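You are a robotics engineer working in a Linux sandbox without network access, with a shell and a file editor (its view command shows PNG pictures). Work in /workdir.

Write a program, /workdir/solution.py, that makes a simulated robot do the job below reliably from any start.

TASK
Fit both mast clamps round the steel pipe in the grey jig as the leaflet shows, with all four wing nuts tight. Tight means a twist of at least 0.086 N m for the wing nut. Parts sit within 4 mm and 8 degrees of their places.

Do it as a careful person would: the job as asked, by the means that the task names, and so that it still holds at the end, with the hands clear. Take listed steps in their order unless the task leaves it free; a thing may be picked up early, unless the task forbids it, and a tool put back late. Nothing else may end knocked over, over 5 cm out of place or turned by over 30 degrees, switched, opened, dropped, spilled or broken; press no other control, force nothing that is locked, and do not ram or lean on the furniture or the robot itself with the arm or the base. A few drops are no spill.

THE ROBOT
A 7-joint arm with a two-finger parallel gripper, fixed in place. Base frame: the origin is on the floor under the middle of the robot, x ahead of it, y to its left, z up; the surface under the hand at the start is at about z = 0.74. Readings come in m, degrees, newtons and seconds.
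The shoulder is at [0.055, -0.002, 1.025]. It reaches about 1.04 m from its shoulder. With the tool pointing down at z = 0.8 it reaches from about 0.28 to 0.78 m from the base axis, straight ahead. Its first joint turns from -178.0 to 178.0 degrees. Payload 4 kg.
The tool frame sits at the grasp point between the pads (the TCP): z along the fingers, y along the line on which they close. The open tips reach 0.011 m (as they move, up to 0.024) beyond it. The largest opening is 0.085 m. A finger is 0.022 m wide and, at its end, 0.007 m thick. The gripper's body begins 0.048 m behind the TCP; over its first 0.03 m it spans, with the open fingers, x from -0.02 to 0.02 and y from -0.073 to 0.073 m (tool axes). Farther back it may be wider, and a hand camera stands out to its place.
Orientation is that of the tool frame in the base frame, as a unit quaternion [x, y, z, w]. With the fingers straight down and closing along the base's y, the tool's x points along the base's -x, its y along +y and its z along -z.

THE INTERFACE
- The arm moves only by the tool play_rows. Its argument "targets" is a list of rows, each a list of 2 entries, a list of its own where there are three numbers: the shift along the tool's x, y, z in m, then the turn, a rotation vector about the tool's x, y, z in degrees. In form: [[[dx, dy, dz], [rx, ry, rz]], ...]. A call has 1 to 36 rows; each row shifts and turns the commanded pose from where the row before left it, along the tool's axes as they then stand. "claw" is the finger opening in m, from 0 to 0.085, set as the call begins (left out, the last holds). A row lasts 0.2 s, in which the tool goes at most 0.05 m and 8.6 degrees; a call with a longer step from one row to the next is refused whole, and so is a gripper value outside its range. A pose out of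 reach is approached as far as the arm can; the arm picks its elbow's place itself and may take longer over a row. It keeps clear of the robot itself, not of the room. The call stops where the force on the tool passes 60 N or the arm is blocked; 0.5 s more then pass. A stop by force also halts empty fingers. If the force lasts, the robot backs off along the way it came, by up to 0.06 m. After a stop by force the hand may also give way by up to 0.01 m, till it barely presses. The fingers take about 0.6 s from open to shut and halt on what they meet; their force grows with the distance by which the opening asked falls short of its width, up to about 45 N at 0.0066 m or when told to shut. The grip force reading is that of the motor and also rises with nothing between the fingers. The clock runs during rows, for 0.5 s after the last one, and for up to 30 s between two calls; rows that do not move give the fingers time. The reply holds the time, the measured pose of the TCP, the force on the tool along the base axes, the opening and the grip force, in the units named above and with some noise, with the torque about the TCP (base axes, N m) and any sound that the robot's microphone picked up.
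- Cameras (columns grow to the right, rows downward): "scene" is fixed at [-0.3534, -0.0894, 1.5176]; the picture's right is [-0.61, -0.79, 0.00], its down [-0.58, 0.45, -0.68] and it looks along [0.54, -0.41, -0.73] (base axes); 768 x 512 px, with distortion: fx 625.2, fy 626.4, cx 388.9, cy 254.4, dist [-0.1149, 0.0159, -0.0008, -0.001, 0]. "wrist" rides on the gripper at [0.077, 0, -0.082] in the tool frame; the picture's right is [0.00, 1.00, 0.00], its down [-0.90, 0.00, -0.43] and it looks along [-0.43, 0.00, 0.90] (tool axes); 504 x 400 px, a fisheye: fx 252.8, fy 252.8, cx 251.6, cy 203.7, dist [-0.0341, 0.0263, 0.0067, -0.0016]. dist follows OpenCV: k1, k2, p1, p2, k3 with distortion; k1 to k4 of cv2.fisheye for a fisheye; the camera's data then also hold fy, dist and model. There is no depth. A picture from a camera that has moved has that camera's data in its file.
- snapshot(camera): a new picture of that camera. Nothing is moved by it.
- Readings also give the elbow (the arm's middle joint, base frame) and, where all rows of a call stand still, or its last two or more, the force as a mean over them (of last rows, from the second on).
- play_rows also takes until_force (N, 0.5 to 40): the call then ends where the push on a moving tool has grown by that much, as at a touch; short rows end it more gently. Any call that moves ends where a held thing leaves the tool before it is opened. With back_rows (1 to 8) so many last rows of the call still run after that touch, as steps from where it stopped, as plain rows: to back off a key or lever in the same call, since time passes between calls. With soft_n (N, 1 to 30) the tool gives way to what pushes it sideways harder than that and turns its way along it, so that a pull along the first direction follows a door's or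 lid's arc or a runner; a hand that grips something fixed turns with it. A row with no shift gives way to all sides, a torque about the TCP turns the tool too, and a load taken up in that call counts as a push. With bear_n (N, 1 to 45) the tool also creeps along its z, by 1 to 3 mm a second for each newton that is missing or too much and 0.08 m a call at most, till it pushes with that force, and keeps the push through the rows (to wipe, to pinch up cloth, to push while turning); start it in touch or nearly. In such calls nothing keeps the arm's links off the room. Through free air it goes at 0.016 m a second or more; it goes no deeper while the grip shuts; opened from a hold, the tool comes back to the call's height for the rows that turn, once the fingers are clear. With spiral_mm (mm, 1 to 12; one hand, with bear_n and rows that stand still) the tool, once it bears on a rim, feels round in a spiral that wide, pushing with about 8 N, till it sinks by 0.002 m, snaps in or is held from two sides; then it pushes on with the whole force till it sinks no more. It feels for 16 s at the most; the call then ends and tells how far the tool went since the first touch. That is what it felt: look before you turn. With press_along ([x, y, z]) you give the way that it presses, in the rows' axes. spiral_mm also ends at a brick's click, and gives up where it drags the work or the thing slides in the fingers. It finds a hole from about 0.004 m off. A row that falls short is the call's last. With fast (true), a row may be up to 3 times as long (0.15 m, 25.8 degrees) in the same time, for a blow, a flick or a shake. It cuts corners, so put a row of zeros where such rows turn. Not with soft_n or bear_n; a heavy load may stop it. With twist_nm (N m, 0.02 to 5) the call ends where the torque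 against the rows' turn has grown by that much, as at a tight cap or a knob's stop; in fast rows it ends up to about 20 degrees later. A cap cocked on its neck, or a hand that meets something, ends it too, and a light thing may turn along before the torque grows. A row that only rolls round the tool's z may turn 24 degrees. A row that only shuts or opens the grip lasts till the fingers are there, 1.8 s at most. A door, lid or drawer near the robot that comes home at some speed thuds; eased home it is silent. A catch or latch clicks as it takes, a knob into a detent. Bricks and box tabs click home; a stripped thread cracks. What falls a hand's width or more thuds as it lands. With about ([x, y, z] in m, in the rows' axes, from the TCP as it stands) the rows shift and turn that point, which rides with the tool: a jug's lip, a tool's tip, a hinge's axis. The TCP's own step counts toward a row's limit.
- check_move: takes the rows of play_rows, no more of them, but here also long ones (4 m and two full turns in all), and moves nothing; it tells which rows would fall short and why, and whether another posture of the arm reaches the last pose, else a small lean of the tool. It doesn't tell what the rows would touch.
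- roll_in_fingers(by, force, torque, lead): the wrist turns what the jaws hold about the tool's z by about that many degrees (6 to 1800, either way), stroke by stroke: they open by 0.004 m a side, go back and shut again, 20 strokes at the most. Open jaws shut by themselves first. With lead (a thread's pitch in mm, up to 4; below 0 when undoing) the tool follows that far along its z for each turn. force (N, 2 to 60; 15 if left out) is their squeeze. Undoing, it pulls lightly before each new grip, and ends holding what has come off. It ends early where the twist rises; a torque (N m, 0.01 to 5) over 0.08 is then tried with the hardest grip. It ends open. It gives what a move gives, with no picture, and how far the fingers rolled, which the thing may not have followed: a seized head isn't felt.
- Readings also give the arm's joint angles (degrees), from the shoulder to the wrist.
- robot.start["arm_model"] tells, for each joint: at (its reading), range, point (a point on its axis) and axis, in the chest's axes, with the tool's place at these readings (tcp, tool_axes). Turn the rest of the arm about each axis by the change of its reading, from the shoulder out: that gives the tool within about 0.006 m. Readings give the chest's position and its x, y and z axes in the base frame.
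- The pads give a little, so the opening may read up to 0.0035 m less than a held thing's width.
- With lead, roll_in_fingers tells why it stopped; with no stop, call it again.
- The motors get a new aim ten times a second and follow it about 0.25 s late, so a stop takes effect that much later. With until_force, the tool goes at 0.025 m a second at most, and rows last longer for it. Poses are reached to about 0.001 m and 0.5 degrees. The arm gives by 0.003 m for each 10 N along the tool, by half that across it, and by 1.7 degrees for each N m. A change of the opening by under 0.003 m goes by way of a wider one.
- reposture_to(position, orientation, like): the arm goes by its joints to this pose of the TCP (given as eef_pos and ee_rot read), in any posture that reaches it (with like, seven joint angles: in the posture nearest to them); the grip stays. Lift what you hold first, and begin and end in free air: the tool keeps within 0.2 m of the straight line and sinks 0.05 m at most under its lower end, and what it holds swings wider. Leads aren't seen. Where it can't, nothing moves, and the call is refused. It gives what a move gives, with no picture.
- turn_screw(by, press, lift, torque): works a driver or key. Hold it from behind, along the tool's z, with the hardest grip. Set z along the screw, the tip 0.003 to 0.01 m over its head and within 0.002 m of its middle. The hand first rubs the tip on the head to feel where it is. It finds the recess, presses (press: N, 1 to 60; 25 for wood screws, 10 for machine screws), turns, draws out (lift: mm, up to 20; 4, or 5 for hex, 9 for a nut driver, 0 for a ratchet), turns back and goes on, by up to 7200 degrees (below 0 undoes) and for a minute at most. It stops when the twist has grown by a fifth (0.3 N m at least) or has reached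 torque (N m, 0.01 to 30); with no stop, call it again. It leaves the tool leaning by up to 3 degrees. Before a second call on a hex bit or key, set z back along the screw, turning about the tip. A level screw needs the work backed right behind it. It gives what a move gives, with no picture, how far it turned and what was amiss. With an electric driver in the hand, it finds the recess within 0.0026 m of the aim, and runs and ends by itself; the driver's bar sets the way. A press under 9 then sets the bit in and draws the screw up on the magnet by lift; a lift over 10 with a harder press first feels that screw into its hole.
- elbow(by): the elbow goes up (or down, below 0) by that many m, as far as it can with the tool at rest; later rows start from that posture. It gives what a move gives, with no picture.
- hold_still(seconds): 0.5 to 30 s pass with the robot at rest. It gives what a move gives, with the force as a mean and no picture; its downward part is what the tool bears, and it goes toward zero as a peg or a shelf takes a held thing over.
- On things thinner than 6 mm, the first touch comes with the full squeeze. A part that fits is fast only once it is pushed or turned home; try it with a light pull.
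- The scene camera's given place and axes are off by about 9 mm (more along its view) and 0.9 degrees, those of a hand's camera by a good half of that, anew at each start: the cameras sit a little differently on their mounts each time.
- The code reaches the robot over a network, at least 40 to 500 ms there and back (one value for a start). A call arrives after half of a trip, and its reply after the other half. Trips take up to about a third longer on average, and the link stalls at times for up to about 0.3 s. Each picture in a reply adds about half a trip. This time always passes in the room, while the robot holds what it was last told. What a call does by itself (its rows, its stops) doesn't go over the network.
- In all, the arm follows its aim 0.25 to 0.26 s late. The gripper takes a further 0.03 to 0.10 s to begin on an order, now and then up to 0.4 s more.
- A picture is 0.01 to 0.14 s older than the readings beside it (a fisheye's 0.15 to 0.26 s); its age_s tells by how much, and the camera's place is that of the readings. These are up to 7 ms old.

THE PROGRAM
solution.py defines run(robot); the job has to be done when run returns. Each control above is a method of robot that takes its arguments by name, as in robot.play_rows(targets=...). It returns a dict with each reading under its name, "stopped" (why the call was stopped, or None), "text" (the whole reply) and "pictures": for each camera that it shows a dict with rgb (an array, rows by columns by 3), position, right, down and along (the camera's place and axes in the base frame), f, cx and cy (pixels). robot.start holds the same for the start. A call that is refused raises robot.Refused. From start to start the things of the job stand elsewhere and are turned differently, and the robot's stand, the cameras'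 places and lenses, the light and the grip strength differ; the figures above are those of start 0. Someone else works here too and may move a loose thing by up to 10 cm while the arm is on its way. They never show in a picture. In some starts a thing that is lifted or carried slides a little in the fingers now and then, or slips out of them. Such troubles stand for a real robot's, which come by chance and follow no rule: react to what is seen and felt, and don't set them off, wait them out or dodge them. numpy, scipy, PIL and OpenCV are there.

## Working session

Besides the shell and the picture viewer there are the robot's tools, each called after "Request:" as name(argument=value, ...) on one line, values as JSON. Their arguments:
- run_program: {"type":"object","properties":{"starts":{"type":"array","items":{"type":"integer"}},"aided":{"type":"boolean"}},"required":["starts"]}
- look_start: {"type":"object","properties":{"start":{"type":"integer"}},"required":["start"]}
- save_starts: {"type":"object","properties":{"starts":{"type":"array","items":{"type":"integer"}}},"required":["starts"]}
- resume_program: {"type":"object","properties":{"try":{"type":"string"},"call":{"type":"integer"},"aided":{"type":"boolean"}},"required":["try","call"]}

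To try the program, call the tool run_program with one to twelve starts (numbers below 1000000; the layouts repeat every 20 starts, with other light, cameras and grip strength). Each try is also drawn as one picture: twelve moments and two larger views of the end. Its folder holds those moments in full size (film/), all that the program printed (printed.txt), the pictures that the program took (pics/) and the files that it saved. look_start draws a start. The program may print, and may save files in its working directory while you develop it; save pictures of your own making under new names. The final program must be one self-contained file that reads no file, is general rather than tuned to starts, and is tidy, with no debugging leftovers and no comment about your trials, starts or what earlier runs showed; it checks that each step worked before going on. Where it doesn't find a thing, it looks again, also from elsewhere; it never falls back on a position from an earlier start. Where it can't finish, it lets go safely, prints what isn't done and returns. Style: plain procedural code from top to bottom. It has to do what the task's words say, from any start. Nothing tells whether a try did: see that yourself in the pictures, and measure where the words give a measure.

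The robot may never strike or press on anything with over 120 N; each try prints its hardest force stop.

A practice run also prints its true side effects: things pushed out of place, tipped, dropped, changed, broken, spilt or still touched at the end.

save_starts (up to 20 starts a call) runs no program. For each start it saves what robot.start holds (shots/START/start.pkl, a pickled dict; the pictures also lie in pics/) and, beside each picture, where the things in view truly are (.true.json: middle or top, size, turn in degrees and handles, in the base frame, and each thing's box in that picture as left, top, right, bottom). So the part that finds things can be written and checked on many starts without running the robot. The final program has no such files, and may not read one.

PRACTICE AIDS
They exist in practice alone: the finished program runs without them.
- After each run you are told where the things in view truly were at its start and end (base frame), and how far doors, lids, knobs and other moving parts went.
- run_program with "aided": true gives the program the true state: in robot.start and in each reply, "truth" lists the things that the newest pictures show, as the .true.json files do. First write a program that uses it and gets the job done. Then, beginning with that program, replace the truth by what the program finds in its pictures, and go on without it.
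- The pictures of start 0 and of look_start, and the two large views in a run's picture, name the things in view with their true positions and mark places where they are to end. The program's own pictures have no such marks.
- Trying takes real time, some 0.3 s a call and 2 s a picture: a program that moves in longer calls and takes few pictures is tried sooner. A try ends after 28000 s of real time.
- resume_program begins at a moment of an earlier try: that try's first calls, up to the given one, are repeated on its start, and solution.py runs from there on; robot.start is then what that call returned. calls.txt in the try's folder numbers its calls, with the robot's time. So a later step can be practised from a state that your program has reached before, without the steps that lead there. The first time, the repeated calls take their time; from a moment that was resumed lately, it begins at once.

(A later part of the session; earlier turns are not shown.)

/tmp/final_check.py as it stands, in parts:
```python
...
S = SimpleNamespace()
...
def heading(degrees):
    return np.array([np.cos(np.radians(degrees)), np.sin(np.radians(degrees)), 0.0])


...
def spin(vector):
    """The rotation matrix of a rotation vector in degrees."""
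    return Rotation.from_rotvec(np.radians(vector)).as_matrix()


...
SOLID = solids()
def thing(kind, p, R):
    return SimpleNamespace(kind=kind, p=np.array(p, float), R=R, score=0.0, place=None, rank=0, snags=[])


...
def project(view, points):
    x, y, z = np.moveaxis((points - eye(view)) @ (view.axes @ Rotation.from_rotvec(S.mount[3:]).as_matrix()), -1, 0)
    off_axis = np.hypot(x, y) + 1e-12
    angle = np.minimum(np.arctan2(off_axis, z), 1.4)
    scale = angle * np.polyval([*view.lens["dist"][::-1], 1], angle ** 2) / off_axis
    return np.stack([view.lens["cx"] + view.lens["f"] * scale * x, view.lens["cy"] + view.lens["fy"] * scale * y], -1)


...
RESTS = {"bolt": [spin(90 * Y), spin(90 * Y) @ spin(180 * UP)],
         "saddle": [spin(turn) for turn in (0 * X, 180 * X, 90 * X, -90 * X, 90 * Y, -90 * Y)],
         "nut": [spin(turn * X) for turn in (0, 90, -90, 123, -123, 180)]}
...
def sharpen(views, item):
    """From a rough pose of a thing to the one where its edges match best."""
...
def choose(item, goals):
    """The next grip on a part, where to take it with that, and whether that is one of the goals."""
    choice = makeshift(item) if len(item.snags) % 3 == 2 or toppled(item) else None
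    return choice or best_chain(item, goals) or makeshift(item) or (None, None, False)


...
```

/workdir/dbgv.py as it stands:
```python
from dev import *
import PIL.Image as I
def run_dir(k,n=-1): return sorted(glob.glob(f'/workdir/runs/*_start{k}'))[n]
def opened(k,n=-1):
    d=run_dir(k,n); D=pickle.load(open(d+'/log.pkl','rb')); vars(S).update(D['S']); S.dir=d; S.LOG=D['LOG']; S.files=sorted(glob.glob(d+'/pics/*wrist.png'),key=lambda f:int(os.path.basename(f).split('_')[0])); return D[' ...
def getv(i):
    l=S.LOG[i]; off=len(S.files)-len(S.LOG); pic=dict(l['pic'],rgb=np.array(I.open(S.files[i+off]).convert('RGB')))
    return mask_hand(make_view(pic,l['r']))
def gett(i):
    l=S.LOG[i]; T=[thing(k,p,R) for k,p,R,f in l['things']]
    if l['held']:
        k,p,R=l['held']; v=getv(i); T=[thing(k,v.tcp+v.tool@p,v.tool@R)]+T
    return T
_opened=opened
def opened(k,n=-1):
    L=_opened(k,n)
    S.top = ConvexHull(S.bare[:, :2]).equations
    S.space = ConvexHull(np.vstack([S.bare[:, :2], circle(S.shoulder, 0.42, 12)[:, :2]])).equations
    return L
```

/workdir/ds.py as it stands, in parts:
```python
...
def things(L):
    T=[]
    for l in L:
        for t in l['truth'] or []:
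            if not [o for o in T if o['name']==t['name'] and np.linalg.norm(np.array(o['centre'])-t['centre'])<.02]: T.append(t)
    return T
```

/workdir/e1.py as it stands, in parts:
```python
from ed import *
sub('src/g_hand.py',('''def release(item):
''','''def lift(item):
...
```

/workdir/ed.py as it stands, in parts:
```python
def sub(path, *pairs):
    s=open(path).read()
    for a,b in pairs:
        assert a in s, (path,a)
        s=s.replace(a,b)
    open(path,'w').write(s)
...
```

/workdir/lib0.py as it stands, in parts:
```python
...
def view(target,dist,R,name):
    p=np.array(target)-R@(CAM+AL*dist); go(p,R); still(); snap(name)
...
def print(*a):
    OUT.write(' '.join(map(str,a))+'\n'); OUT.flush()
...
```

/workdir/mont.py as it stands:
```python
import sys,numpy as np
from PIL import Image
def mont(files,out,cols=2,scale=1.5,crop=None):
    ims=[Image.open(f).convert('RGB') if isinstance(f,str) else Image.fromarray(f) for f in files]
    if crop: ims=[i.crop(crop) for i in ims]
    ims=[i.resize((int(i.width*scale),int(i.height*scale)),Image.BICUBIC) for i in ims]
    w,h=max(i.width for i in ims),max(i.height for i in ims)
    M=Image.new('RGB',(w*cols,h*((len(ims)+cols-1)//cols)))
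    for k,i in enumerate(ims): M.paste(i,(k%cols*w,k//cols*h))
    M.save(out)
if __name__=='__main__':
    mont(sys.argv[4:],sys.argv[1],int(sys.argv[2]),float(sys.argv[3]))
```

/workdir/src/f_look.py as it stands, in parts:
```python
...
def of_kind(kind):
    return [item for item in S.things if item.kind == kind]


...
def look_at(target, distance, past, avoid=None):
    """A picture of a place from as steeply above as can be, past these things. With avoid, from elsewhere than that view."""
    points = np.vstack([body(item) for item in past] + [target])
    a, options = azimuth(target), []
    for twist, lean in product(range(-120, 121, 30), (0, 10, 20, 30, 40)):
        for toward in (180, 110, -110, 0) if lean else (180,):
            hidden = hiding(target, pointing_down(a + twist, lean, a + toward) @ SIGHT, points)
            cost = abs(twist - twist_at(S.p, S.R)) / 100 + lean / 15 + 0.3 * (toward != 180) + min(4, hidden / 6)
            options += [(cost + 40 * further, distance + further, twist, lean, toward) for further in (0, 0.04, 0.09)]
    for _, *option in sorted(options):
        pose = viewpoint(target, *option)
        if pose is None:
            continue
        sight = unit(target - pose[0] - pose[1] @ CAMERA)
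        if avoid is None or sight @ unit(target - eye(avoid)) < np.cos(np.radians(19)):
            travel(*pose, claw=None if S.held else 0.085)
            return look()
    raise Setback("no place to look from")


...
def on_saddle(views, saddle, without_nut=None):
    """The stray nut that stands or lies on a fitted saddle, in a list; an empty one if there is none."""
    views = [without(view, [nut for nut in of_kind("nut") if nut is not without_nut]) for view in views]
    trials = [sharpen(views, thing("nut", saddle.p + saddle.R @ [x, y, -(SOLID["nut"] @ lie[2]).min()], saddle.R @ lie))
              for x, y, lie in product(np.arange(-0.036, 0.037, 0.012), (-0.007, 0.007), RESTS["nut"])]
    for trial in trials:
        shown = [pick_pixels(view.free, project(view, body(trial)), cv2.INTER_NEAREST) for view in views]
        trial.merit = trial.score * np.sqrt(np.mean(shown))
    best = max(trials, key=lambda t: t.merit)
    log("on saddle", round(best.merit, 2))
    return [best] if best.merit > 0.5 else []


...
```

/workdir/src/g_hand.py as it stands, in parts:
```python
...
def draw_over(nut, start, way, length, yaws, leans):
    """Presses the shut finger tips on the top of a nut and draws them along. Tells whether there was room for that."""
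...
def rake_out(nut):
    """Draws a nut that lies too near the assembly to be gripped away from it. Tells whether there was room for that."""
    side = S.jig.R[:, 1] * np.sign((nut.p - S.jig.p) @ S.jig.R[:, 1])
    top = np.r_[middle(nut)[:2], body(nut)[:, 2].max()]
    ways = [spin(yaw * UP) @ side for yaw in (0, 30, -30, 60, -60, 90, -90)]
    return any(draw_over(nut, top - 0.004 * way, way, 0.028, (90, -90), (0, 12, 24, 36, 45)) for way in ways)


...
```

Request:
run_program(starts=[60,61,62,63,64,65,66,67,68,69], aided=true)

```text
start 60: the program ran to its end; ended at 974 s after 544 calls; force stops 0; side effects: wing nut is still touched; picture: runs/042_start60/film.png
truly, at the start (base frame, m): grey clamp jig middle [0.159, -0.514, 0.773], turned 143.0 degrees; short steel pipe middle [0.449, -0.653, 0.77], turned -170.0 degrees; u-bolt middle [0.483, -0.545, 0.758], turned 100.0 degrees; pipe saddle middle [-0.113, -0.641, 0.756], turned -34.0 degrees; u-bolt middle [0.38, -0.563, 0.758], turned 100.0 degrees; pipe saddle middle [-0.045, -0.403, 0.752], turned 54.0 degrees; wing nut middle [0.004, -0.477, 0.75], turned 99.0 degrees; wing nut middle [-0.094, -0.47, 0.75], turned 13.0 degrees; wing nut middle [0.008, -0.708, 0.75], turned -143.0 degrees; wing nut middle [-0.188, -0.626, 0.754], turned -93.0 degrees
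truly, at the end (base frame, m): grey clamp jig middle [0.159, -0.514, 0.773], turned 143.0 degrees; short steel pipe middle [0.158, -0.513, 0.784], turned 143.0 degrees; u-bolt middle [0.118, -0.482, 0.79], turned -37.0 degrees; pipe saddle middle [0.118, -0.482, 0.807], turned -37.0 degrees; u-bolt middle [0.201, -0.545, 0.79], turned -37.0 degrees; pipe saddle middle [0.202, -0.545, 0.807], turned -37.0 degrees; wing nut middle [0.218, -0.523, 0.87], turned -80.0 degrees; wing nut middle [-0.094, -0.47, 0.75], turned 13.0 degrees; wing nut middle [0.008, -0.708, 0.75], turned -143.0 degrees; wing nut middle [-0.188, -0.626, 0.754], turned -93.0 degrees; red pipe tray middle [0.44, -0.599, 0.749], turned -170.0 degrees; mast clamps leaflet middle [0.155, -0.838, 0.873], turned -180.0 degrees; red saddle tray middle [-0.13, -0.608, 0.746], turned 180.0 degrees
Setback: the held thing left the tool
Setback: the nut has moved
Setback: the held thing left the tool
Setback: the held thing left the tool
Setback: the held thing left the tool
_nut(station, side)
  File "solution.py", line 1910, in start_nut
    if takes_thread(nut, leg_tip(station, side) + S.jig.R @ offset, R):
       ~~~~~~~~~~~~^^^^^^^^^^^^^^^^^^^^^^^^^^^^^^^^^^^^^^^^^^^^^^^^^^^
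  File "solution.py", line 2104, in takes_thread
    if _T.drops >= 4 or S.reply['time_s'] > 1500: raise Done()
                                                  ^^^^^^^^^^^^
<run_path>.Done

start 61: the program ran to its end; ended at 1431 s after 754 calls; force stops 0; side effects: wing nut is still touched; picture: runs/042_start61/film.png
truly, at the start (base frame, m): grey clamp jig middle [0.678, -0.095, 0.773], turned -90.0 degrees; short steel pipe middle [0.535, 0.115, 0.764], turned 91.0 degrees; u-bolt middle [0.67, 0.241, 0.758], turned 179.0 degrees; pipe saddle middle [0.571, -0.519, 0.752], turned 81.0 degrees; u-bolt middle [0.668, 0.137, 0.758], turned 179.0 degrees; pipe saddle middle [0.628, -0.346, 0.754], turned 85.0 degrees; wing nut middle [0.775, -0.176, 0.75], turned 93.0 degrees; wing nut middle [0.778, -0.116, 0.75], turned -86.0 degrees; wing nut middle [0.554, -0.13, 0.75], turned -26.0 degrees; wing nut middle [0.643, -0.29, 0.754], turned -8.0 degrees; red pipe tray middle [0.715, 0.188, 0.749], turned -91.0 degrees; red saddle tray middle [0.722, -0.37, 0.746], turned -89.0 degrees
truly, at the end (base frame, m): grey clamp jig middle [0.678, -0.095, 0.773], turned -90.0 degrees; short steel pipe middle [0.678, -0.095, 0.784], turned -90.0 degrees; u-bolt middle [0.678, -0.043, 0.79], turned -90.0 degrees; pipe saddle middle [0.679, -0.042, 0.807], turned 90.0 degrees; u-bolt middle [0.678, -0.147, 0.79], turned -90.0 degrees; pipe saddle middle [0.679, -0.147, 0.807], turned 90.0 degrees; wing nut middle [0.775, -0.176, 0.75], turned 93.0 degrees; wing nut middle [0.782, -0.115, 0.75], turned -132.0 degrees; wing nut middle [0.712, -0.111, 0.762], turned 82.0 degrees; wing nut middle [0.704, -0.147, 0.873], turned -22.0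 degrees; mast clamps leaflet middle [0.939, -0.091, 0.873], turned -90.0 degrees; red saddle tray middle [0.722, -0.37, 0.746], turned -89.0 degrees; red pipe tray middle [0.715, 0.188, 0.749], turned -91.0 degrees
Setback: a move was stopped: stopped in row 1: the held thing left the tool; the commanded pose is now the measured one
Setback: the held thing left the tool
Setback: there is no way to grip the nut
Setback: the held thing left the tool
Setback: the held thing left the tool
Setback: there is no way to grip the nut
Setback: there is no way to grip the nut
Setback: there is no way to grip the nut
Setback: there is no way to grip the nut
Setback: the held thing left the tool
_nut(station, side)
  File "solution.py", line 1910, in start_nut
    if takes_thread(nut, leg_tip(station, side) + S.jig.R @ offset, R):
       ~~~~~~~~~~~~^^^^^^^^^^^^^^^^^^^^^^^^^^^^^^^^^^^^^^^^^^^^^^^^^^^
  File "solution.py", line 2104, in takes_thread
    if _T.drops >= 4 or S.reply['time_s'] > 1500: raise Done()
                                                  ^^^^^^^^^^^^
<run_path>.Done

start 62: the program ran to its end; ended at 1567 s after 754 calls; force stops 0; side effects: wing nut is still touched; picture: runs/042_start62/film.png
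truly, at the start (base frame, m): grey clamp jig middle [0.52, -0.143, 0.773], turned 154.0 degrees; short steel pipe middle [0.695, 0.194, 0.77], turned -84.0 degrees; u-bolt middle [0.59, 0.235, 0.758], turned -174.0 degrees; pipe saddle middle [0.709, -0.105, 0.752], turned 23.0 degrees; u-bolt middle [0.6, 0.132, 0.758], turned -174.0 degrees; pipe saddle middle [0.463, -0.358, 0.752], turned 157.0 degrees; wing nut middle [0.628, 0.017, 0.75], turned -124.0 degrees; wing nut middle [0.525, -0.277, 0.75], turned 127.0 degrees; wing nut middle [0.788, -0.442, 0.75], turned -105.0 degrees; wing nut middle [0.557, -0.529, 0.75], turned 1.0 degrees
truly, at the end (base frame, m): grey clamp jig middle [0.52, -0.143, 0.773], turned 154.0 degrees; short steel pipe middle [0.521, -0.143, 0.784], turned -26.0 degrees; u-bolt middle [0.473, -0.121, 0.79], turned 154.0 degrees; pipe saddle middle [0.473, -0.12, 0.807], turned -26.0 degrees; u-bolt middle [0.567, -0.165, 0.79], turned 154.0 degrees; pipe saddle middle [0.566, -0.164, 0.807], turned 154.0 degrees; wing nut middle [0.628, 0.017, 0.75], turned -124.0 degrees; wing nut middle [0.582, -0.139, 0.868], turned 135.0 degrees; wing nut middle [0.557, -0.529, 0.75], turned 1.0 degrees; red saddle tray middle [0.658, -0.38, 0.746], turned -90.0 degrees; mast clamps leaflet middle [0.884, -0.168, 0.873], turned -92.0 degrees; red pipe tray middle [0.641, 0.188, 0.749], turned -84.0 degrees
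Setback: the bolt does not go into its place
Setback: a move was stopped: stopped in row 8: the held thing left the tool; the commanded pose is now the measured one
Setback: the saddle has moved
Setback: the held thing left the tool
Setback: the held thing left the tool
_nut(station, side)
  File "solution.py", line 1910, in start_nut
    if takes_thread(nut, leg_tip(station, side) + S.jig.R @ offset, R):
       ~~~~~~~~~~~~^^^^^^^^^^^^^^^^^^^^^^^^^^^^^^^^^^^^^^^^^^^^^^^^^^^
  File "solution.py", line 2104, in takes_thread
    if _T.drops >= 4 or S.reply['time_s'] > 1500: raise Done()
                                                  ^^^^^^^^^^^^
<run_path>.Done

start 63: the program ran to its end; ended at 1075 s after 649 calls; force stops 0; side effects: wing nut is still touched; picture: runs/042_start63/film.png
truly, at the start (base frame, m): grey clamp jig middle [0.54, 0.133, 0.773], turned -178.0 degrees; short steel pipe middle [0.693, 0.335, 0.77], turned -92.0 degrees; u-bolt middle [0.594, 0.389, 0.758], turned 178.0 degrees; pipe saddle middle [0.592, -0.389, 0.752], turned 91.0 degrees; u-bolt middle [0.591, 0.285, 0.758], turned 178.0 degrees; pipe saddle middle [0.673, -0.257, 0.756], turned -100.0 degrees; wing nut middle [0.622, -0.029, 0.75], turned -84.0 degrees; wing nut middle [0.81, -0.211, 0.75], turned 95.0 degrees; wing nut middle [0.5, -0.048, 0.75], turned -72.0 degrees; wing nut middle [0.727, 0.009, 0.75], turned -144.0 degrees; red saddle tray middle [0.644, -0.206, 0.746], turned -100.0 degrees
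truly, at the end (base frame, m): grey clamp jig middle [0.54, 0.133, 0.773], turned -178.0 degrees; short steel pipe middle [0.538, 0.133, 0.784], turned -178.0 degrees; u-bolt middle [0.488, 0.131, 0.79], turned -177.0 degrees; pipe saddle middle [0.593, 0.134, 0.807], turned -178.0 degrees; u-bolt middle [0.592, 0.135, 0.79], turned 2.0 degrees; pipe saddle middle [0.488, 0.131, 0.807], turned 2.0 degrees; wing nut middle [0.622, -0.029, 0.75], turned -84.0 degrees; wing nut middle [0.592, 0.163, 0.868], turned 158.0 degrees; wing nut middle [0.727, 0.009, 0.75], turned -144.0 degrees; red pipe tray middle [0.639, 0.337, 0.749], turned -91.0 degrees; mast clamps leaflet middle [0.89, 0.064, 0.873], turned -94.0 degrees; red saddle tray middle [0.644, -0.206, 0.746], turned -100.0 degrees
Setback: the held thing left the tool
Setback: a move was stopped: stopped in row 9: the held thing left the tool; the commanded pose is now the measured one
Setback: the held thing left the tool
Setback: a move was stopped: stopped in row 1: the held thing left the tool; the commanded pose is now the measured one
Setback: the held thing left the tool
Setback: the held thing left the tool
_nut(station, side)
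  File "solution.py", line 1910, in start_nut
    if takes_thread(nut, leg_tip(station, side) + S.jig.R @ offset, R):
       ~~~~~~~~~~~~^^^^^^^^^^^^^^^^^^^^^^^^^^^^^^^^^^^^^^^^^^^^^^^^^^^
  File "solution.py", line 2104, in takes_thread
    if _T.drops >= 4 or S.reply['time_s'] > 1500: raise Done()
                                                  ^^^^^^^^^^^^
<run_path>.Done

start 64: the program ran to its end; ended at 1131 s after 579 calls; force stops 0; side effects: wing nut is still touched; picture: runs/042_start64/film.png
truly, at the start (base frame, m): grey clamp jig middle [0.609, -0.043, 0.773], turned -73.0 degrees; short steel pipe middle [0.756, 0.237, 0.77], turned -95.0 degrees; u-bolt middle [0.661, 0.298, 0.758], turned 175.0 degrees; pipe saddle middle [0.52, -0.266, 0.752], turned 173.0 degrees; u-bolt middle [0.651, 0.194, 0.758], turned 175.0 degrees; pipe saddle middle [0.674, -0.386, 0.756], turned 175.0 degrees; wing nut middle [0.527, -0.435, 0.75], turned 39.0 degrees; wing nut middle [0.764, -0.234, 0.754], turned 29.0 degrees; wing nut middle [0.575, -0.246, 0.75], turned -176.0 degrees; wing nut middle [0.662, -0.296, 0.754], turned 32.0 degrees
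truly, at the end (base frame, m): grey clamp jig middle [0.609, -0.043, 0.773], turned -73.0 degrees; short steel pipe middle [0.609, -0.042, 0.784], turned 107.0 degrees; u-bolt middle [0.594, 0.007, 0.79], turned -73.0 degrees; pipe saddle middle [0.625, -0.092, 0.807], turned -73.0 degrees; u-bolt middle [0.625, -0.093, 0.79], turned -74.0 degrees; pipe saddle middle [0.595, 0.006, 0.807], turned 107.0 degrees; wing nut middle [0.527, -0.435, 0.75], turned 39.0 degrees; wing nut middle [0.764, -0.234, 0.754], turned 29.0 degrees; wing nut middle [0.652, -0.083, 0.869], turned 142.0 degrees; wing nut middle [0.662, -0.296, 0.754], turned 32.0 degrees; mast clamps leaflet middle [0.938, -0.08, 0.873], turned -91.0 degrees; red saddle tray middle [0.708, -0.326, 0.746], turned -90.0 degrees; red pipe tray middle [0.701, 0.242, 0.749], turned -95.0 degrees
Setback: the held thing left the tool
Setback: the held thing left the tool
Setback: the held thing left the tool
Setback: the held thing left the tool
_nut(station, side)
  File "solution.py", line 1910, in start_nut
    if takes_thread(nut, leg_tip(station, side) + S.jig.R @ offset, R):
       ~~~~~~~~~~~~^^^^^^^^^^^^^^^^^^^^^^^^^^^^^^^^^^^^^^^^^^^^^^^^^^^
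  File "solution.py", line 2104, in takes_thread
    if _T.drops >= 4 or S.reply['time_s'] > 1500: raise Done()
                                                  ^^^^^^^^^^^^
<run_path>.Done

start 65: the program ran to its end; ended at 1597 s after 858 calls; force stops 0; side effects: wing nut is still touched; picture: runs/042_start65/film.png
truly, at the start (base frame, m): grey clamp jig middle [0.749, 0.036, 0.773], turned -70.0 degrees; short steel pipe middle [0.804, 0.296, 0.77], turned -86.0 degrees; u-bolt middle [0.7, 0.34, 0.758], turned -176.0 degrees; pipe saddle middle [0.84, -0.237, 0.756], turned 33.0 degrees; u-bolt middle [0.708, 0.237, 0.758], turned -176.0 degrees; pipe saddle middle [0.856, -0.378, 0.754], turned 100.0 degrees; wing nut middle [0.612, -0.316, 0.75], turned 134.0 degrees; wing nut middle [0.683, -0.162, 0.75], turned 21.0 degrees; wing nut middle [0.601, -0.263, 0.75], turned -165.0 degrees; wing nut middle [0.646, -0.395, 0.75], turned 76.0 degrees; red saddle tray middle [0.757, -0.28, 0.746], turned -90.0 degrees
truly, at the end (base frame, m): grey clamp jig middle [0.749, 0.036, 0.773], turned -70.0 degrees; short steel pipe middle [0.748, 0.038, 0.784], turned 109.0 degrees; u-bolt middle [0.731, 0.085, 0.79], turned -70.0 degrees; pipe saddle middle [0.768, -0.014, 0.807], turned 109.0 degrees; u-bolt middle [0.766, -0.013, 0.79], turned -70.0 degrees; pipe saddle middle [0.732, 0.085, 0.807], turned 109.0 degrees; wing nut middle [0.844, -0.032, 0.747], turned 110.0 degrees; wing nut middle [0.794, -0.006, 0.866], turned 158.0 degrees; wing nut middle [0.837, 0.013, 0.75], turned 59.0 degrees; wing nut middle [0.646, -0.395, 0.75], turned 76.0 degrees; mast clamps leaflet middle [0.986, 0.069, 0.873], turned -90.0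 degrees; red saddle tray middle [0.757, -0.28, 0.746], turned -90.0 degrees; red pipe tray middle [0.749, 0.292, 0.749], turned -86.0 degrees
Setback: a move was stopped: stopped in row 4: the held thing left the tool; the commanded pose is now the measured one
Setback: the held thing left the tool
Setback: the nut is not where it was
Setback: the nut is not where it was
Setback: the held thing left the tool
Setback: the fingers missed the nut
Setback: there is no way to grip the nut
Setback: a move was stopped: stopped in row 1: the held thing left the tool; the commanded pose is now the measured one
Setback: the held thing left the tool
Setback: a move was stopped: stopped in row 8: the held thing left the tool; the commanded pose is now the measured one
_nut(station, side)
  File "solution.py", line 1910, in start_nut
    if takes_thread(nut, leg_tip(station, side) + S.jig.R @ offset, R):
       ~~~~~~~~~~~~^^^^^^^^^^^^^^^^^^^^^^^^^^^^^^^^^^^^^^^^^^^^^^^^^^^
  File "solution.py", line 2104, in takes_thread
    if _T.drops >= 4 or S.reply['time_s'] > 1500: raise Done()
                                                  ^^^^^^^^^^^^
<run_path>.Done

start 66: the program ran to its end; ended at 1155 s after 612 calls; force stops 0; side effects: wing nut is still touched; picture: runs/042_start66/film.png
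truly, at the start (base frame, m): grey clamp jig middle [0.546, -0.083, 0.773], turned -167.0 degrees; short steel pipe middle [0.513, 0.145, 0.764], turned -82.0 degrees; u-bolt middle [0.612, 0.342, 0.758], turned -180.0 degrees; pipe saddle middle [0.675, -0.291, 0.756], turned -90.0 degrees; u-bolt middle [0.612, 0.238, 0.758], turned -180.0 degrees; pipe saddle middle [0.467, -0.338, 0.752], turned -41.0 degrees; wing nut middle [0.69, -0.376, 0.754], turned 150.0 degrees; wing nut middle [0.555, -0.446, 0.75], turned -135.0 degrees; wing nut middle [0.62, -0.355, 0.754], turned 69.0 degrees; wing nut middle [0.754, -0.136, 0.75], turned -65.0 degrees; red pipe tray middle [0.658, 0.29, 0.749], turned -90.0 degrees
truly, at the end (base frame, m): grey clamp jig middle [0.546, -0.083, 0.773], turned -167.0 degrees; short steel pipe middle [0.547, -0.083, 0.784], turned -167.0 degrees; u-bolt middle [0.496, -0.094, 0.79], turned -167.0 degrees; pipe saddle middle [0.496, -0.094, 0.807], turned -167.0 degrees; u-bolt middle [0.597, -0.071, 0.79], turned 13.0 degrees; pipe saddle middle [0.597, -0.07, 0.807], turned 13.0 degrees; wing nut middle [0.69, -0.376, 0.754], turned 150.0 degrees; wing nut middle [0.555, -0.446, 0.75], turned -135.0 degrees; wing nut middle [0.591, -0.044, 0.868], turned -34.0 degrees; wing nut middle [0.754, -0.136, 0.75], turned -65.0 degrees; red saddle tray middle [0.66, -0.286, 0.746], turned -86.0 degrees; mast clamps leaflet middle [0.894, 0.041, 0.873], turned -86.0 degrees; red pipe tray middle [0.658, 0.29, 0.749], turned -90.0 degrees
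Setback: the held thing left the tool
Setback: the held thing left the tool
Setback: the held thing left the tool
Setback: the held thing left the tool
_nut(station, side)
  File "solution.py", line 1910, in start_nut
    if takes_thread(nut, leg_tip(station, side) + S.jig.R @ offset, R):
       ~~~~~~~~~~~~^^^^^^^^^^^^^^^^^^^^^^^^^^^^^^^^^^^^^^^^^^^^^^^^^^^
  File "solution.py", line 2104, in takes_thread
    if _T.drops >= 4 or S.reply['time_s'] > 1500: raise Done()
                                                  ^^^^^^^^^^^^
<run_path>.Done

start 67: the program ran to its end; ended at 1138 s after 606 calls; force stops 0; side effects: wing nut is still touched; picture: runs/042_start67/film.png
truly, at the start (base frame, m): grey clamp jig middle [0.558, -0.081, 0.773], turned -173.0 degrees; short steel pipe middle [0.708, 0.222, 0.77], turned -91.0 degrees; u-bolt middle [0.608, 0.275, 0.758], turned 179.0 degrees; pipe saddle middle [0.756, -0.335, 0.756], turned 154.0 degrees; u-bolt middle [0.607, 0.171, 0.758], turned 179.0 degrees; pipe saddle middle [0.49, -0.323, 0.752], turned -142.0 degrees; wing nut middle [0.499, 0.047, 0.75], turned -27.0 degrees; wing nut middle [0.491, -0.217, 0.75], turned 14.0 degrees; wing nut middle [0.737, -0.141, 0.75], turned -121.0 degrees; wing nut middle [0.655, -0.367, 0.754], turned 11.0 degrees; red pipe tray middle [0.654, 0.222, 0.749], turned -91.0 degrees; teal t-shirt middle [0.777, 0.469, 0.777]
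truly, at the end (base frame, m): grey clamp jig middle [0.558, -0.081, 0.773], turned -173.0 degrees; short steel pipe middle [0.558, -0.081, 0.784], turned -173.0 degrees; u-bolt middle [0.507, -0.087, 0.79], turned -173.0 degrees; pipe saddle middle [0.61, -0.073, 0.807], turned 7.0 degrees; u-bolt middle [0.61, -0.074, 0.79], turned 7.0 degrees; pipe saddle middle [0.507, -0.087, 0.807], turned -173.0 degrees; wing nut middle [0.604, -0.045, 0.869], turned -35.0 degrees; wing nut middle [0.491, -0.217, 0.75], turned 14.0 degrees; wing nut middle [0.737, -0.141, 0.75], turned -121.0 degrees; wing nut middle [0.655, -0.367, 0.754], turned 11.0 degrees; mast clamps leaflet middle [0.892, -0.055, 0.873], turned -91.0 degrees; red pipe tray middle [0.654, 0.222, 0.749], turned -91.0 degrees; red saddle tray middle [0.671, -0.327, 0.746], turned -92.0 degrees
Setback: the fingers missed the saddle
Setback: the held thing left the tool
Setback: the held thing left the tool
Setback: the held thing left the tool
Setback: the held thing left the tool
_nut(station, side)
  File "solution.py", line 1910, in start_nut
    if takes_thread(nut, leg_tip(station, side) + S.jig.R @ offset, R):
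       ~~~~~~~~~~~~^^^^^^^^^^^^^^^^^^^^^^^^^^^^^^^^^^^^^^^^^^^^^^^^^^^
  File "solution.py", line 2104, in takes_thread
    if _T.drops >= 4 or S.reply['time_s'] > 1500: raise Done()
                                                  ^^^^^^^^^^^^
<run_path>.Done

start 68: the program ran to its end; ended at 1340 s after 762 calls; force stops 0; side effects: wing nut is still touched; picture: runs/042_start68/film.png
truly, at the start (base frame, m): grey clamp jig middle [0.562, 0.025, 0.773], turned 81.0 degrees; short steel pipe middle [0.705, 0.271, 0.77], turned -89.0 degrees; u-bolt middle [0.603, 0.322, 0.758], turned -179.0 degrees; pipe saddle middle [0.553, -0.359, 0.754], turned -84.0 degrees; u-bolt middle [0.604, 0.218, 0.758], turned -179.0 degrees; pipe saddle middle [0.52, -0.202, 0.752], turned -28.0 degrees; wing nut middle [0.562, -0.45, 0.75], turned -77.0 degrees; wing nut middle [0.731, -0.289, 0.754], turned -178.0 degrees; wing nut middle [0.779, -0.358, 0.75], turned -74.0 degrees; wing nut middle [0.704, -0.116, 0.75], turned -63.0 degrees; red pipe tray middle [0.65, 0.271, 0.749], turned -89.0 degrees
truly, at the end (base frame, m): grey clamp jig middle [0.643, -0.016, 0.773], turned 77.0 degrees; short steel pipe middle [0.643, -0.016, 0.784], turned 77.0 degrees; u-bolt middle [0.631, -0.067, 0.79], turned 76.0 degrees; pipe saddle middle [0.631, -0.067, 0.807], turned -103.0 degrees; u-bolt middle [0.654, 0.035, 0.79], turned 77.0 degrees; pipe saddle middle [0.654, 0.034, 0.807], turned 77.0 degrees; wing nut middle [0.626, 0.04, 0.868], turned 154.0 degrees; wing nut middle [0.731, -0.289, 0.754], turned -178.0 degrees; wing nut middle [0.779, -0.358, 0.75], turned -74.0 degrees; wing nut middle [0.631, 0.033, 0.832], turned 140.0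 degrees; mast clamps leaflet middle [0.877, 0.009, 0.873], turned -90.0 degrees; red pipe tray middle [0.649, 0.271, 0.749], turned -89.0 degrees; red saddle tray middle [0.658, -0.28, 0.746], turned -90.0 degrees
Setback: the jig does not show clearly
Setback: the held thing left the tool
Setback: the nut has moved
Setback: the nut is not where it was
Setback: the held thing left the tool
Setback: the held thing left the tool
Setback: the held thing left the tool
_nut(station, side)
  File "solution.py", line 1910, in start_nut
    if takes_thread(nut, leg_tip(station, side) + S.jig.R @ offset, R):
       ~~~~~~~~~~~~^^^^^^^^^^^^^^^^^^^^^^^^^^^^^^^^^^^^^^^^^^^^^^^^^^^
  File "solution.py", line 2104, in takes_thread
    if _T.drops >= 4 or S.reply['time_s'] > 1500: raise Done()
                                                  ^^^^^^^^^^^^
<run_path>.Done

start 69: the program ran to its end; ended at 1072 s after 630 calls; force stops 0; side effects: wing nut is still touched; picture: runs/042_start69/film.png
truly, at the start (base frame, m): grey clamp jig middle [0.585, -0.072, 0.773], turned 39.0 degrees; short steel pipe middle [0.717, 0.171, 0.77], turned -91.0 degrees; u-bolt middle [0.617, 0.225, 0.758], turned 179.0 degrees; pipe saddle middle [0.474, -0.277, 0.752], turned 119.0 degrees; u-bolt middle [0.615, 0.121, 0.758], turned 179.0 degrees; pipe saddle middle [0.799, -0.431, 0.752], turned -134.0 degrees; wing nut middle [0.684, -0.434, 0.754], turned 166.0 degrees; wing nut middle [0.687, -0.307, 0.754], turned 42.0 degrees; wing nut middle [0.577, -0.22, 0.75], turned 165.0 degrees; wing nut middle [0.545, -0.525, 0.75], turned 143.0 degrees; red saddle tray middle [0.658, -0.38, 0.746], turned -90.0 degrees
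truly, at the end (base frame, m): grey clamp jig middle [0.585, -0.072, 0.773], turned 39.0 degrees; short steel pipe middle [0.585, -0.072, 0.784], turned -141.0 degrees; u-bolt middle [0.545, -0.105, 0.79], turned 39.0 degrees; pipe saddle middle [0.624, -0.04, 0.807], turned 39.0 degrees; u-bolt middle [0.625, -0.04, 0.79], turned 38.0 degrees; pipe saddle middle [0.546, -0.104, 0.807], turned -141.0 degrees; wing nut middle [0.684, -0.434, 0.754], turned 166.0 degrees; wing nut middle [0.687, -0.307, 0.754], turned 42.0 degrees; wing nut middle [0.606, -0.017, 0.869], turned 160.0 degrees; wing nut middle [0.545, -0.525, 0.75], turned 143.0 degrees; red pipe tray middle [0.662, 0.172, 0.749], turned -91.0 degrees; mast clamps leaflet middle [0.882, -0.15, 0.873], turned -89.0 degrees; red saddle tray middle [0.658, -0.38, 0.746], turned -90.0 degrees
Setback: the held thing left the tool
Setback: the held thing left the tool
Setback: the held thing left the tool
Setback: the held thing left the tool
_nut(station, side)
  File "solution.py", line 1910, in start_nut
    if takes_thread(nut, leg_tip(station, side) + S.jig.R @ offset, R):
       ~~~~~~~~~~~~^^^^^^^^^^^^^^^^^^^^^^^^^^^^^^^^^^^^^^^^^^^^^^^^^^^
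  File "solution.py", line 2104, in takes_thread
    if _T.drops >= 4 or S.reply['time_s'] > 1500: raise Done()
                                                  ^^^^^^^^^^^^
<run_path>.Done
```

```bash
cd /workdir; for k in 60 61 62 63 64 65 66 67 68 69; do echo "== $k"; grep -E "ROD|TRUTH|SETBACK|rake|rolled|drawn" runs/042_start$k/out.txt | grep -v "the held thing left the tool$" | python -c "
import sys,re,ast
for l in sys.stdin:
    if 'TRUTH' in l:
        T=ast.literal_eval(l[l.index('['):]); print(l.split()[0],'near:',[(p,t) for p,t in T if abs(p[0])<130 and abs(p[1])<75])
    else: print(l.strip()[:90])
"; done
```

```text
== 60
93 p12 ROD PINCH 0.009461470948533859
604 near: [([53.0, 30.0, 96.0], 1)]
645 p77 SETBACK the nut has moved
712 near: [([46.0, 21.0, 88.0], 2)]
836 near: []
915 near: [([52.0, 16.0, 88.0], 2)]
== 61
92 p12 ROD PINCH 0.008155001815664463
610 p70 SETBACK a move was stopped: stopped in row 1: the held thing left the tool; the co
712 p78 rolled 0 0.015
755 near: [([5.0, 45.0, 19.0], 123)]
817 p89 SETBACK there is no way to grip the nut
873 p93 rolled 12 0.028
926 p95 rolled 0 0.028
1028 near: []
1140 p114 rolled 0 0.026
1181 near: [([16.0, 34.0, 22.0], 0)]
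1233 p127 SETBACK there is no way to grip the nut
1260 p131 SETBACK there is no way to grip the nut
1287 p135 SETBACK there is no way to grip the nut
1313 p139 SETBACK there is no way to grip the nut
1371 near: [([16.0, 34.0, 22.0], 0), ([56.0, 26.0, 98.0], 7)]
== 62
103 p12 ROD PINCH 0.009676170602947889
462 p36 SETBACK the bolt does not go into its place
778 p67 SETBACK a move was stopped: stopped in row 8: the held thing left the tool; the co
968 p82 SETBACK the saddle has moved
1204 near: []
1348 p115 rolled 0 0.026
1398 near: []
1521 p130 rolled 0 0.015
== 63
84 p12 ROD PINCH 0.008142890208604226
570 near: []
676 p82 rolled 0 0.015
708 p86 SETBACK a move was stopped: stopped in row 9: the held thing left the tool; the co
769 near: [([56.0, 5.0, 88.0], 2)]
836 p100 SETBACK a move was stopped: stopped in row 1: the held thing left the tool; the c
897 near: []
966 near: [([54.0, 17.0, 88.0], 0)]
== 64
94 p12 ROD PINCH 0.009624812681953658
627 near: [([49.0, 18.0, 89.0], 0)]
693 near: []
826 p89 rolled 0 0.026
870 near: []
951 p100 rolled 0 0.015
998 near: [([62.0, 8.0, 89.0], 2)]
== 65
92 p13 ROD PINCH 0.009088919774826674
285 p30 SETBACK a move was stopped: stopped in row 4: the held thing left the tool; the co
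728 near: [([46.0, 24.0, 90.0], 52)]
751 p84 SETBACK the nut is not where it was
836 p92 SETBACK the nut is not where it was
1105 near: [([96.0, 66.0, 7.0], 123), ([49.0, 25.0, 85.0], 94)]
1154 p128 SETBACK the fingers missed the nut
1205 p132 rolled 24 0.028
1237 p136 SETBACK there is no way to grip the nut
1294 p141 SETBACK a move was stopped: stopped in row 1: the held thing left the tool; the 
1391 near: [([96.0, 66.0, 7.0], 123)]
1460 p160 SETBACK a move was stopped: stopped in row 8: the held thing left the tool; the 
1558 p170 rolled 0 0.015
== 66
95 p12 ROD PINCH 0.00784819623847512
641 near: []
723 near: []
789 p87 rolled 0 0.015
831 near: []
961 p102 rolled 0 0.015
1004 near: []
1116 p117 rolled 0 0.015
== 67
93 p12 ROD PINCH 0.008017555827752718
498 p50 SETBACK the fingers missed the saddle
739 near: []
829 near: [([56.0, 16.0, 89.0], 2)]
904 near: []
985 p105 rolled 0 0.015
1031 near: []
1104 p116 rolled 0 0.026
== 68
54 p10 SETBACK the jig does not show clearly
138 p23 ROD PINCH 0.007956054824159146
604 near: [([45.0, 23.0, 91.0], 47)]
640 p88 SETBACK the nut has moved
658 p92 SETBACK the nut is not where it was
951 near: [([45.0, 23.0, 91.0], 48)]
1051 p133 rolled 0 0.026
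1088 near: [([45.0, 23.0, 91.0], 48)]
1183 p148 rolled 0 0.026
1210 p150 rolled 0 0.015
1248 near: [([45.0, 23.0, 91.0], 48)]
1304 p161 rolled 0 0.026
== 69
82 p12 ROD PINCH 0.008159079497776651
625 near: []
684 p82 rolled 0 0.015
732 near: [([48.0, 14.0, 87.0], 2)]
847 near: []
978 p108 rolled 0 0.026
1017 near: [([39.0, 2.0, 88.0], 1)]
```

```bash
cd /workdir && grep -v -E "travel|perch" runs/042_start68/out.txt | awk '$1>600 && $1<720' | cut -c1-130; grep -v -E "travel|perch" runs/042_start65/out.txt | awk '$1>725 && $1<840 || $1>1105 && $1<1240' | cut -c1-130;  cat > t42.py <<'EOF'
from dbgv import *
from mont import mont
ims=[]
for k,ids in ((68,(86,87,90)),(65,(83,84,135)),(61,(126,127,130))):
    L=opened(k)
    off=len(S.files)-len(S.LOG)
    ims+=[S.files[i+off] for i in ids]
mont(ims,'m.png',3,1.6,(110,30,394,270))
EOF
python t42.py
```

```text
604 p83 DROPPED nut [ 50.  23. 128.]
604 p83 TRUTH [([-441.0, -18.0, 9.0], 0), ([-247.0, -147.0, 13.0], 0), ([-303.0, -209.0, 9.0], 0), ([45.0, 23.0, 91.0], 47)]
604 p83 SETBACK the held thing left the tool
608 p83 ## fit_nut (1, 1)
615 p85 jig [-0.3  0.1  0. ] -0.1 0.92 0.91
615 p85 saddle [-0.9  2.3 -0.6] [0.016 0.01  1.   ] 0.77 vs [-0.3 -0.1 -0.1] tilt 0
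615 p85 legs [51.2 -0.8 87.9] [-0.    -0.023  1.   ] 0.41 vs [ 0.2 -0.7  0.4] tilt 1
622 p87 on saddle 0.5
622 p87 located nut [0.6269 0.0549 0.8264] [-0.09 -1.   -0.01] 0.5 [0.44 0.56] vs [-4.7 12.5 -5.7] tilt 47
622 p87 makeshift 9.1
622 p87 chosen nut 0.029 False False [  1.  54.   0.  59.  -8.  80. -28.]
640 p88 before grip nut 0.39 0.2 vs [-3.9 12.4 -6.2] tilt 47
640 p88 SETBACK the nut has moved
645 p88 ## fit_nut (1, 1)
652 p90 jig [ 0.  -0.1  0. ] 0.01 0.91 0.91
652 p90 saddle [-0.2  1.4 -0.7] [ 0.005 -0.014  1.   ] 0.77 vs [-0.5  0.1 -0.2] tilt 0
652 p90 legs [50.6  0.8 87.9] [-0.    -0.017  1.   ] 0.46 vs [-1.2 -1.1  0.5] tilt 1
658 p92 on saddle 0.45
658 p92 odd nut 0 []
658 p92 SETBACK the nut is not where it was
683 p92 ## fit_nut (1, 1)
689 p94 jig [0.1 0.1 0. ] 0.02 0.91 0.91
689 p94 saddle [ 0.3 -0.  -0.7] [ 0.003 -0.     1.   ] 0.77 vs [-0.4  0.1 -0.2] tilt 0
689 p94 legs [50.1  0.  87.9] [-0.    -0.019  1.   ] 0.51 vs [-0.5 -1.6  0.4] tilt 1
694 p96 on saddle 0.42
712 p98 on saddle 0.44
728 p80 DROPPED nut [ 46.  12. 128.]
728 p80 TRUTH [([286.0, -248.0, 10.0], 0), ([165.0, -129.0, 10.0], 0), ([46.0, 24.0, 90.0], 52), ([371.0, -242.0, 10.0], 0)]
728 p80 SETBACK the held thing left the tool
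733 p80 ## fit_nut (1, 1)
744 p82 jig [-0.2  0.   0. ] 0.03 0.88 0.88
744 p82 saddle [-0.1 -0.2 -0.1] [-0.036  0.059  0.998] 0.74 vs [ 0.4 -0.3  0.1] tilt 4
744 p82 legs [53.5  2.2 87.8] [ 0.    -0.001  1.   ] 0.46 vs [ 2.2 -0.3  0. ] tilt 3
751 p84 on saddle 0.47
751 p84 odd nut 0 []
751 p84 SETBACK the nut is not where it was
778 p84 ## fit_nut (1, 1)
785 p86 jig [ 0.2 -0.   0. ] -0.01 0.89 0.89
785 p86 saddle [ 0.3 -0.2 -0.4] [-0.034  0.067  0.997] 0.74 vs [ 0.7 -0.3 -0.2] tilt 4
785 p86 legs [53.7  2.3 87.7] [0.    0.002 1.   ] 0.44 vs [ 2.4 -0.4 -0.1] tilt 3
792 p88 on saddle 0.41
815 p90 on saddle 0.51
836 p92 on saddle 0.43
836 p92 odd nut 0 []
836 p92 SETBACK the nut is not where it was
1110 p123 ## fit_nut (1, 1)
1117 p125 jig [-0.1  0.2  0. ] 0.02 0.91 0.9
1117 p125 saddle [ 0.4 -0.2 -0.4] [-0.033  0.065  0.997] 0.74 vs [ 0.6 -0.  -0.1] tilt 4
1117 p125 legs [53.2  2.3 87.6] [0.    0.012 1.   ] 0.48 vs [ 1.8  0.1 -0.1] tilt 3
1125 p127 on saddle 0.59
1125 p127 located nut [0.7805 0.0008 0.8241] [-0.15 -0.99 -0.03] 0.59 [0.62 0.56] vs [ 0.8  0.3 -1.2] tilt 94
1125 p127 makeshift 10.9
1125 p127 chosen nut 0.0339 False False [-13.  51.   0.  86. -77.  30. -72.]
1143 p128 before grip nut 0.55 0.47 vs [ 0.8  0.2 -1.3] tilt 94
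1154 p128 SETBACK the fingers missed the nut
1159 p128 ## fit_nut (1, 1)
1168 p130 jig [-0.1 -0.2  0. ] 0.02 0.9 0.9
1168 p130 saddle [ 0.4  0.4 -0.1] [-0.007  0.116  0.993] 0.75 vs [-0.6 -0.7  0.2] tilt 6
1168 p130 legs [53.7  2.6 87.5] [ 0.    -0.002  1.   ] 0.42 vs [ 3.7 -0.3 -0.2] tilt 5
1177 p132 on saddle 0.59
1177 p132 located nut [ 0.786  -0.0057  0.8266] [ 0.13  0.89 -0.43] 0.59 [0.52 0.66] vs [ 0.5 -0.1 -0.5] tilt 119
1177 p132 makeshift inf
1177 p132 cost inf
1177 p132 makeshift inf
1205 p132 rolled 24 0.028
1214 p134 on saddle 0.4
1214 p134 odd nut 0.58 [(array([ 0.851, -0.03 ,  0.748]), array([-0.14,  0.91, -0.39]), (0.59))]
1214 p134 located nut [ 0.8507 -0.0295  0.7505] [ 0.05 -0.83 -0.55] 0.41 [0.58 0.58] vs [-0.7 -0.2 -1.7] tilt 123
1237 p136 located nut [ 0.8507 -0.0293  0.7517] [-0.02 -0.81 -0.58] 0.57 [0.68 0.65] vs [-0.5 -0.2 -0.8] tilt 123
1237 p136 makeshift inf
1237 p136 cost inf
1237 p136 makeshift inf
1237 p136 chosen nut None None False None
1237 p136 SETBACK there is no way to grip the nut
```

View /workdir/m.png

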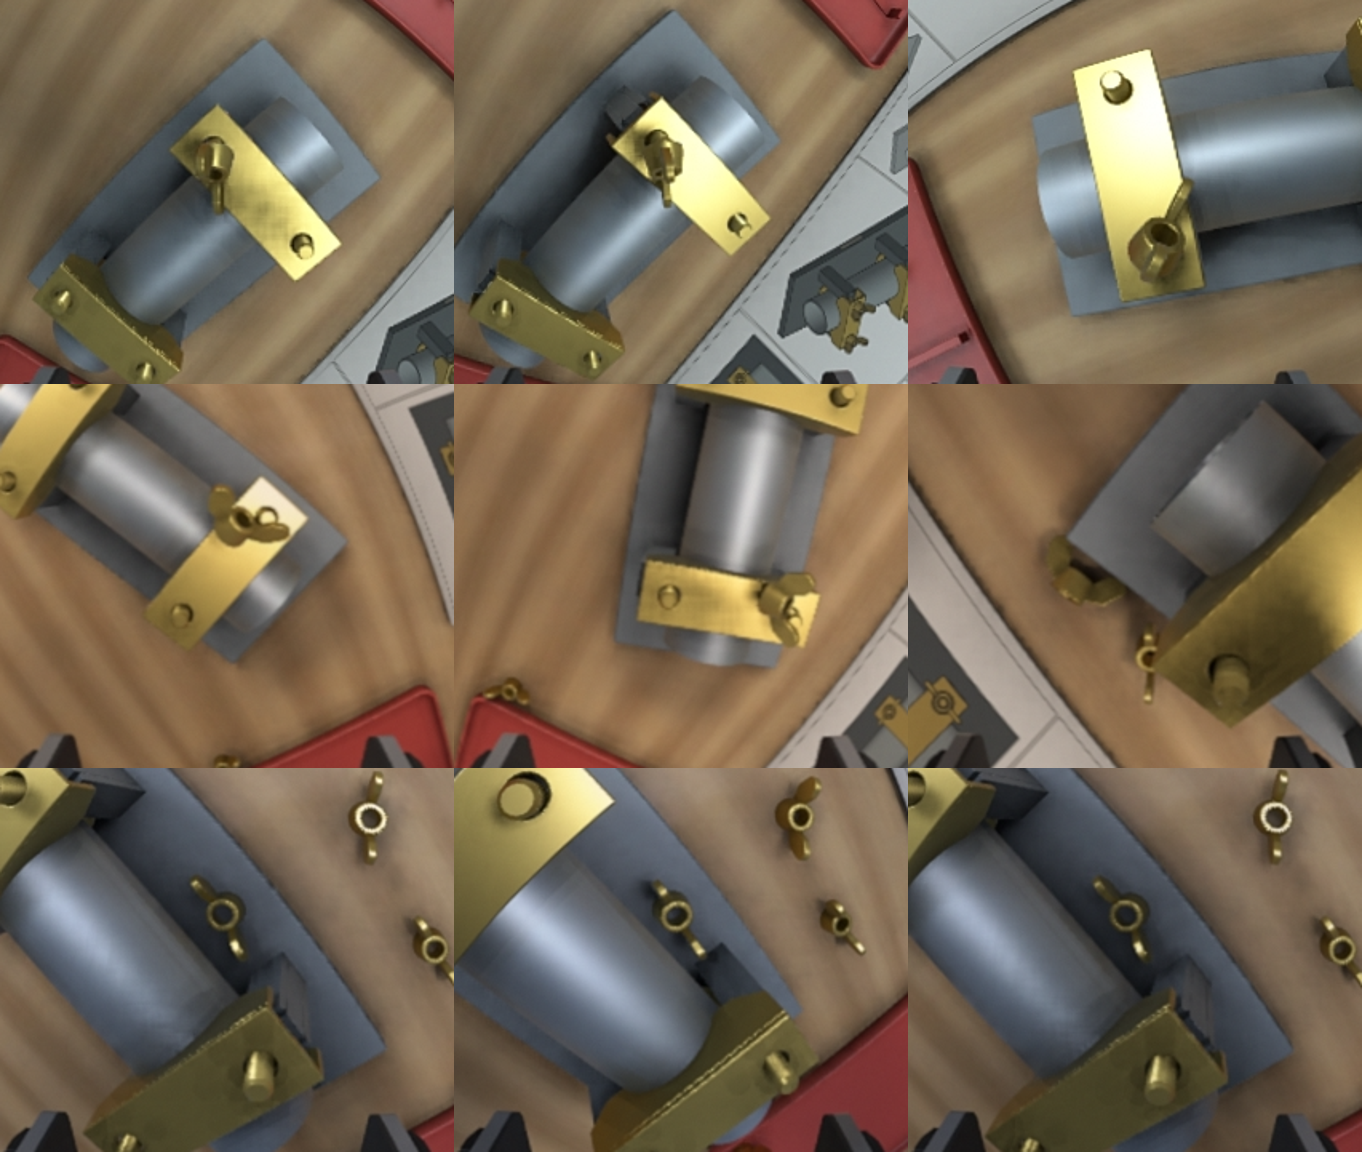

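```bash
cd /workdir && grep -n "def draw_over" -A45 src/g_hand.py | grep -n "" | sed -n '1,45p' | cut -d: -f2- | cut -c1-150 | grep -E "log|def |ways|any" ; cat > /tmp/e.py <<'EOF'
from ed import *
sub('src/f_look.py',
 ('''    """The stray nut that stands or lies on a fitted saddle, in a list; an empty one if there is none."""''',
  '''    """The stray nut that stands, lies or leans on a fitted saddle, in a list; an empty one if there is none."""'''),
 ('''    trials = [sharpen(views, thing("nut", saddle.p + saddle.R @ [x, y, -(SOLID["nut"] @ lie[2]).min()], saddle.R @ lie))
              for x, y, lie in product(np.arange(-0.036, 0.037, 0.012), (-0.007, 0.007), RESTS["nut"])]
''','''    lies = RESTS["nut"] + [spin(48 * heading(way)) for way in range(0, 360, 30)]
    trials = [sharpen(views, thing("nut", saddle.p + saddle.R @ [x, y, -(SOLID["nut"] @ lie[2]).min()], saddle.R @ lie))
              for x, y, lie in product(np.arange(-0.036, 0.037, 0.012), (-0.007, 0.007), lies)]
'''),
 ('''    """A picture of a place from as steeply above as can be, past these things. With avoid, from elsewhere than that view."""''',
  '''    """A picture of a place, past these things, from as steeply above as can be, but not from where avoid was taken."""'''))
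sub('src/g_hand.py',
 ('''    return any(draw_over(nut, top - 0.004 * way, way, 0.028, (90, -90), (0, 12, 24, 36, 45)) for way in ways)
''','''    return any(draw_over(nut, top - 0.004 * way + aside * side, way, 0.028, (90, -90), (0, 12, 24, 36, 45))
               for aside, way in product((0, 0.004, 0.008), ways))
'''))
EOF
PYTHONPATH=. python /tmp/e.py; cat > t45.py <<'EOF'
import dev,sys,re,time
from dbgv import *
res=[]
dev.log=lambda *a: res.append(a[1:]) if a[0] in('on saddle','makeshift','cost') else None
def load(L,i):
    S.things=[thing(*x[:3]) for x in L[i]['things']]
    for t,x in zip(S.things,L[i]['things']): t.place=x[3]
    S.jig=of_kind('jig')[0]; S.mount=L[i]['mount']
for a in sys.argv[1:]:
    k,*ids=map(int,a.split(','))
    L=opened(k)
    for i in ids:
        res.clear(); load(L,i); S.things=[t for t in S.things if t.kind!='nut' or t.place or t.p[2]<.8]
        V=[getv(i-1),getv(i)]
        sad=min(of_kind('saddle'),key=lambda s:np.linalg.norm(project(V[0],s.p)-[252,150]))
        t0=time.time(); r=on_saddle(V,sad); out=''
        if r:
            n=r[0]; c=n.p+.0095*n.R[:,2]; T=min([t for t in L[i]['truth'] if t['name']=='wing nut'],key=lambda t:np.linalg.norm(c-t['centre']))
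            S.things.append(n); ch=choose(n,[])
            out=f"err {((c-T['centre'])*1e3).round(1)} tilt {np.degrees(np.arccos(n.R[2,2])):.0f} vs {T['tilt']} grip {ch[0] and round(ch[0].width,4)} final {ch[2]}"
        print(k,i,round(time.time()-t0),res,out,flush=True)
EOF
for k in 68,87,92,96,98 65,84,88,90,92,127,132; do echo $k; done | OMP_NUM_THREADS=1 xargs -P 2 -n 1 python t45.py
```

```text
144:def draw_over(nut, start, way, length, yaws, leans):
163-    log("rolled", lean, length)
167-def roll_over(nut):
177-def rake_out(nut):
181-    ways = [spin(yaw * UP) @ side for yaw in (0, 30, -30, 60, -60, 90, -90)]
182-    return any(draw_over(nut, top - 0.004 * way, way, 0.028, (90, -90), (0, 12, 24, 36, 45)) for way in ways)
185-def back_off():
68 87 20 [(np.float64(0.5),), (np.float64(9.1),)] err [-4.7 12.5 -5.7] tilt 90 vs 47 grip 0.029 final False
65 84 21 [(np.float64(0.68),), (np.float64(4.7),)] err [ 0.1 -0.1 -1.3] tilt 57 vs 52 grip 0.0215 final False
65 88 19 [(np.float64(0.41),)] 
68 92 22 [(np.float64(0.57),), (np.float64(2.2),)] err [0.4 0.5 1.3] tilt 46 vs 47 grip 0.0159 final False
65 90 20 [(np.float64(0.68),), (np.float64(4.7),)] err [ 0.2 -0.2 -1.6] tilt 56 vs 52 grip 0.0214 final False
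68 96 19 [(np.float64(0.42),)] 
65 92 19 [(np.float64(0.65),), (np.float64(4.7),)] err [ 0.  -0.1 -0.5] tilt 56 vs 52 grip 0.0252 final False
68 98 20 [(np.float64(0.64),), (np.float64(4.1),)] err [-0.1  0.  -0.3] tilt 49 vs 47 grip 0.016 final False
65 127 19 [(np.float64(0.59),), (np.float64(10.9),)] err [ 0.8  0.3 -1.2] tilt 92 vs 94 grip 0.0339 final False
65 132 20 [(np.float64(0.59),), (inf,), (np.float64(inf),), (inf,)] err [ 0.5 -0.1 -0.5] tilt 116 vs 119 grip None final False
```

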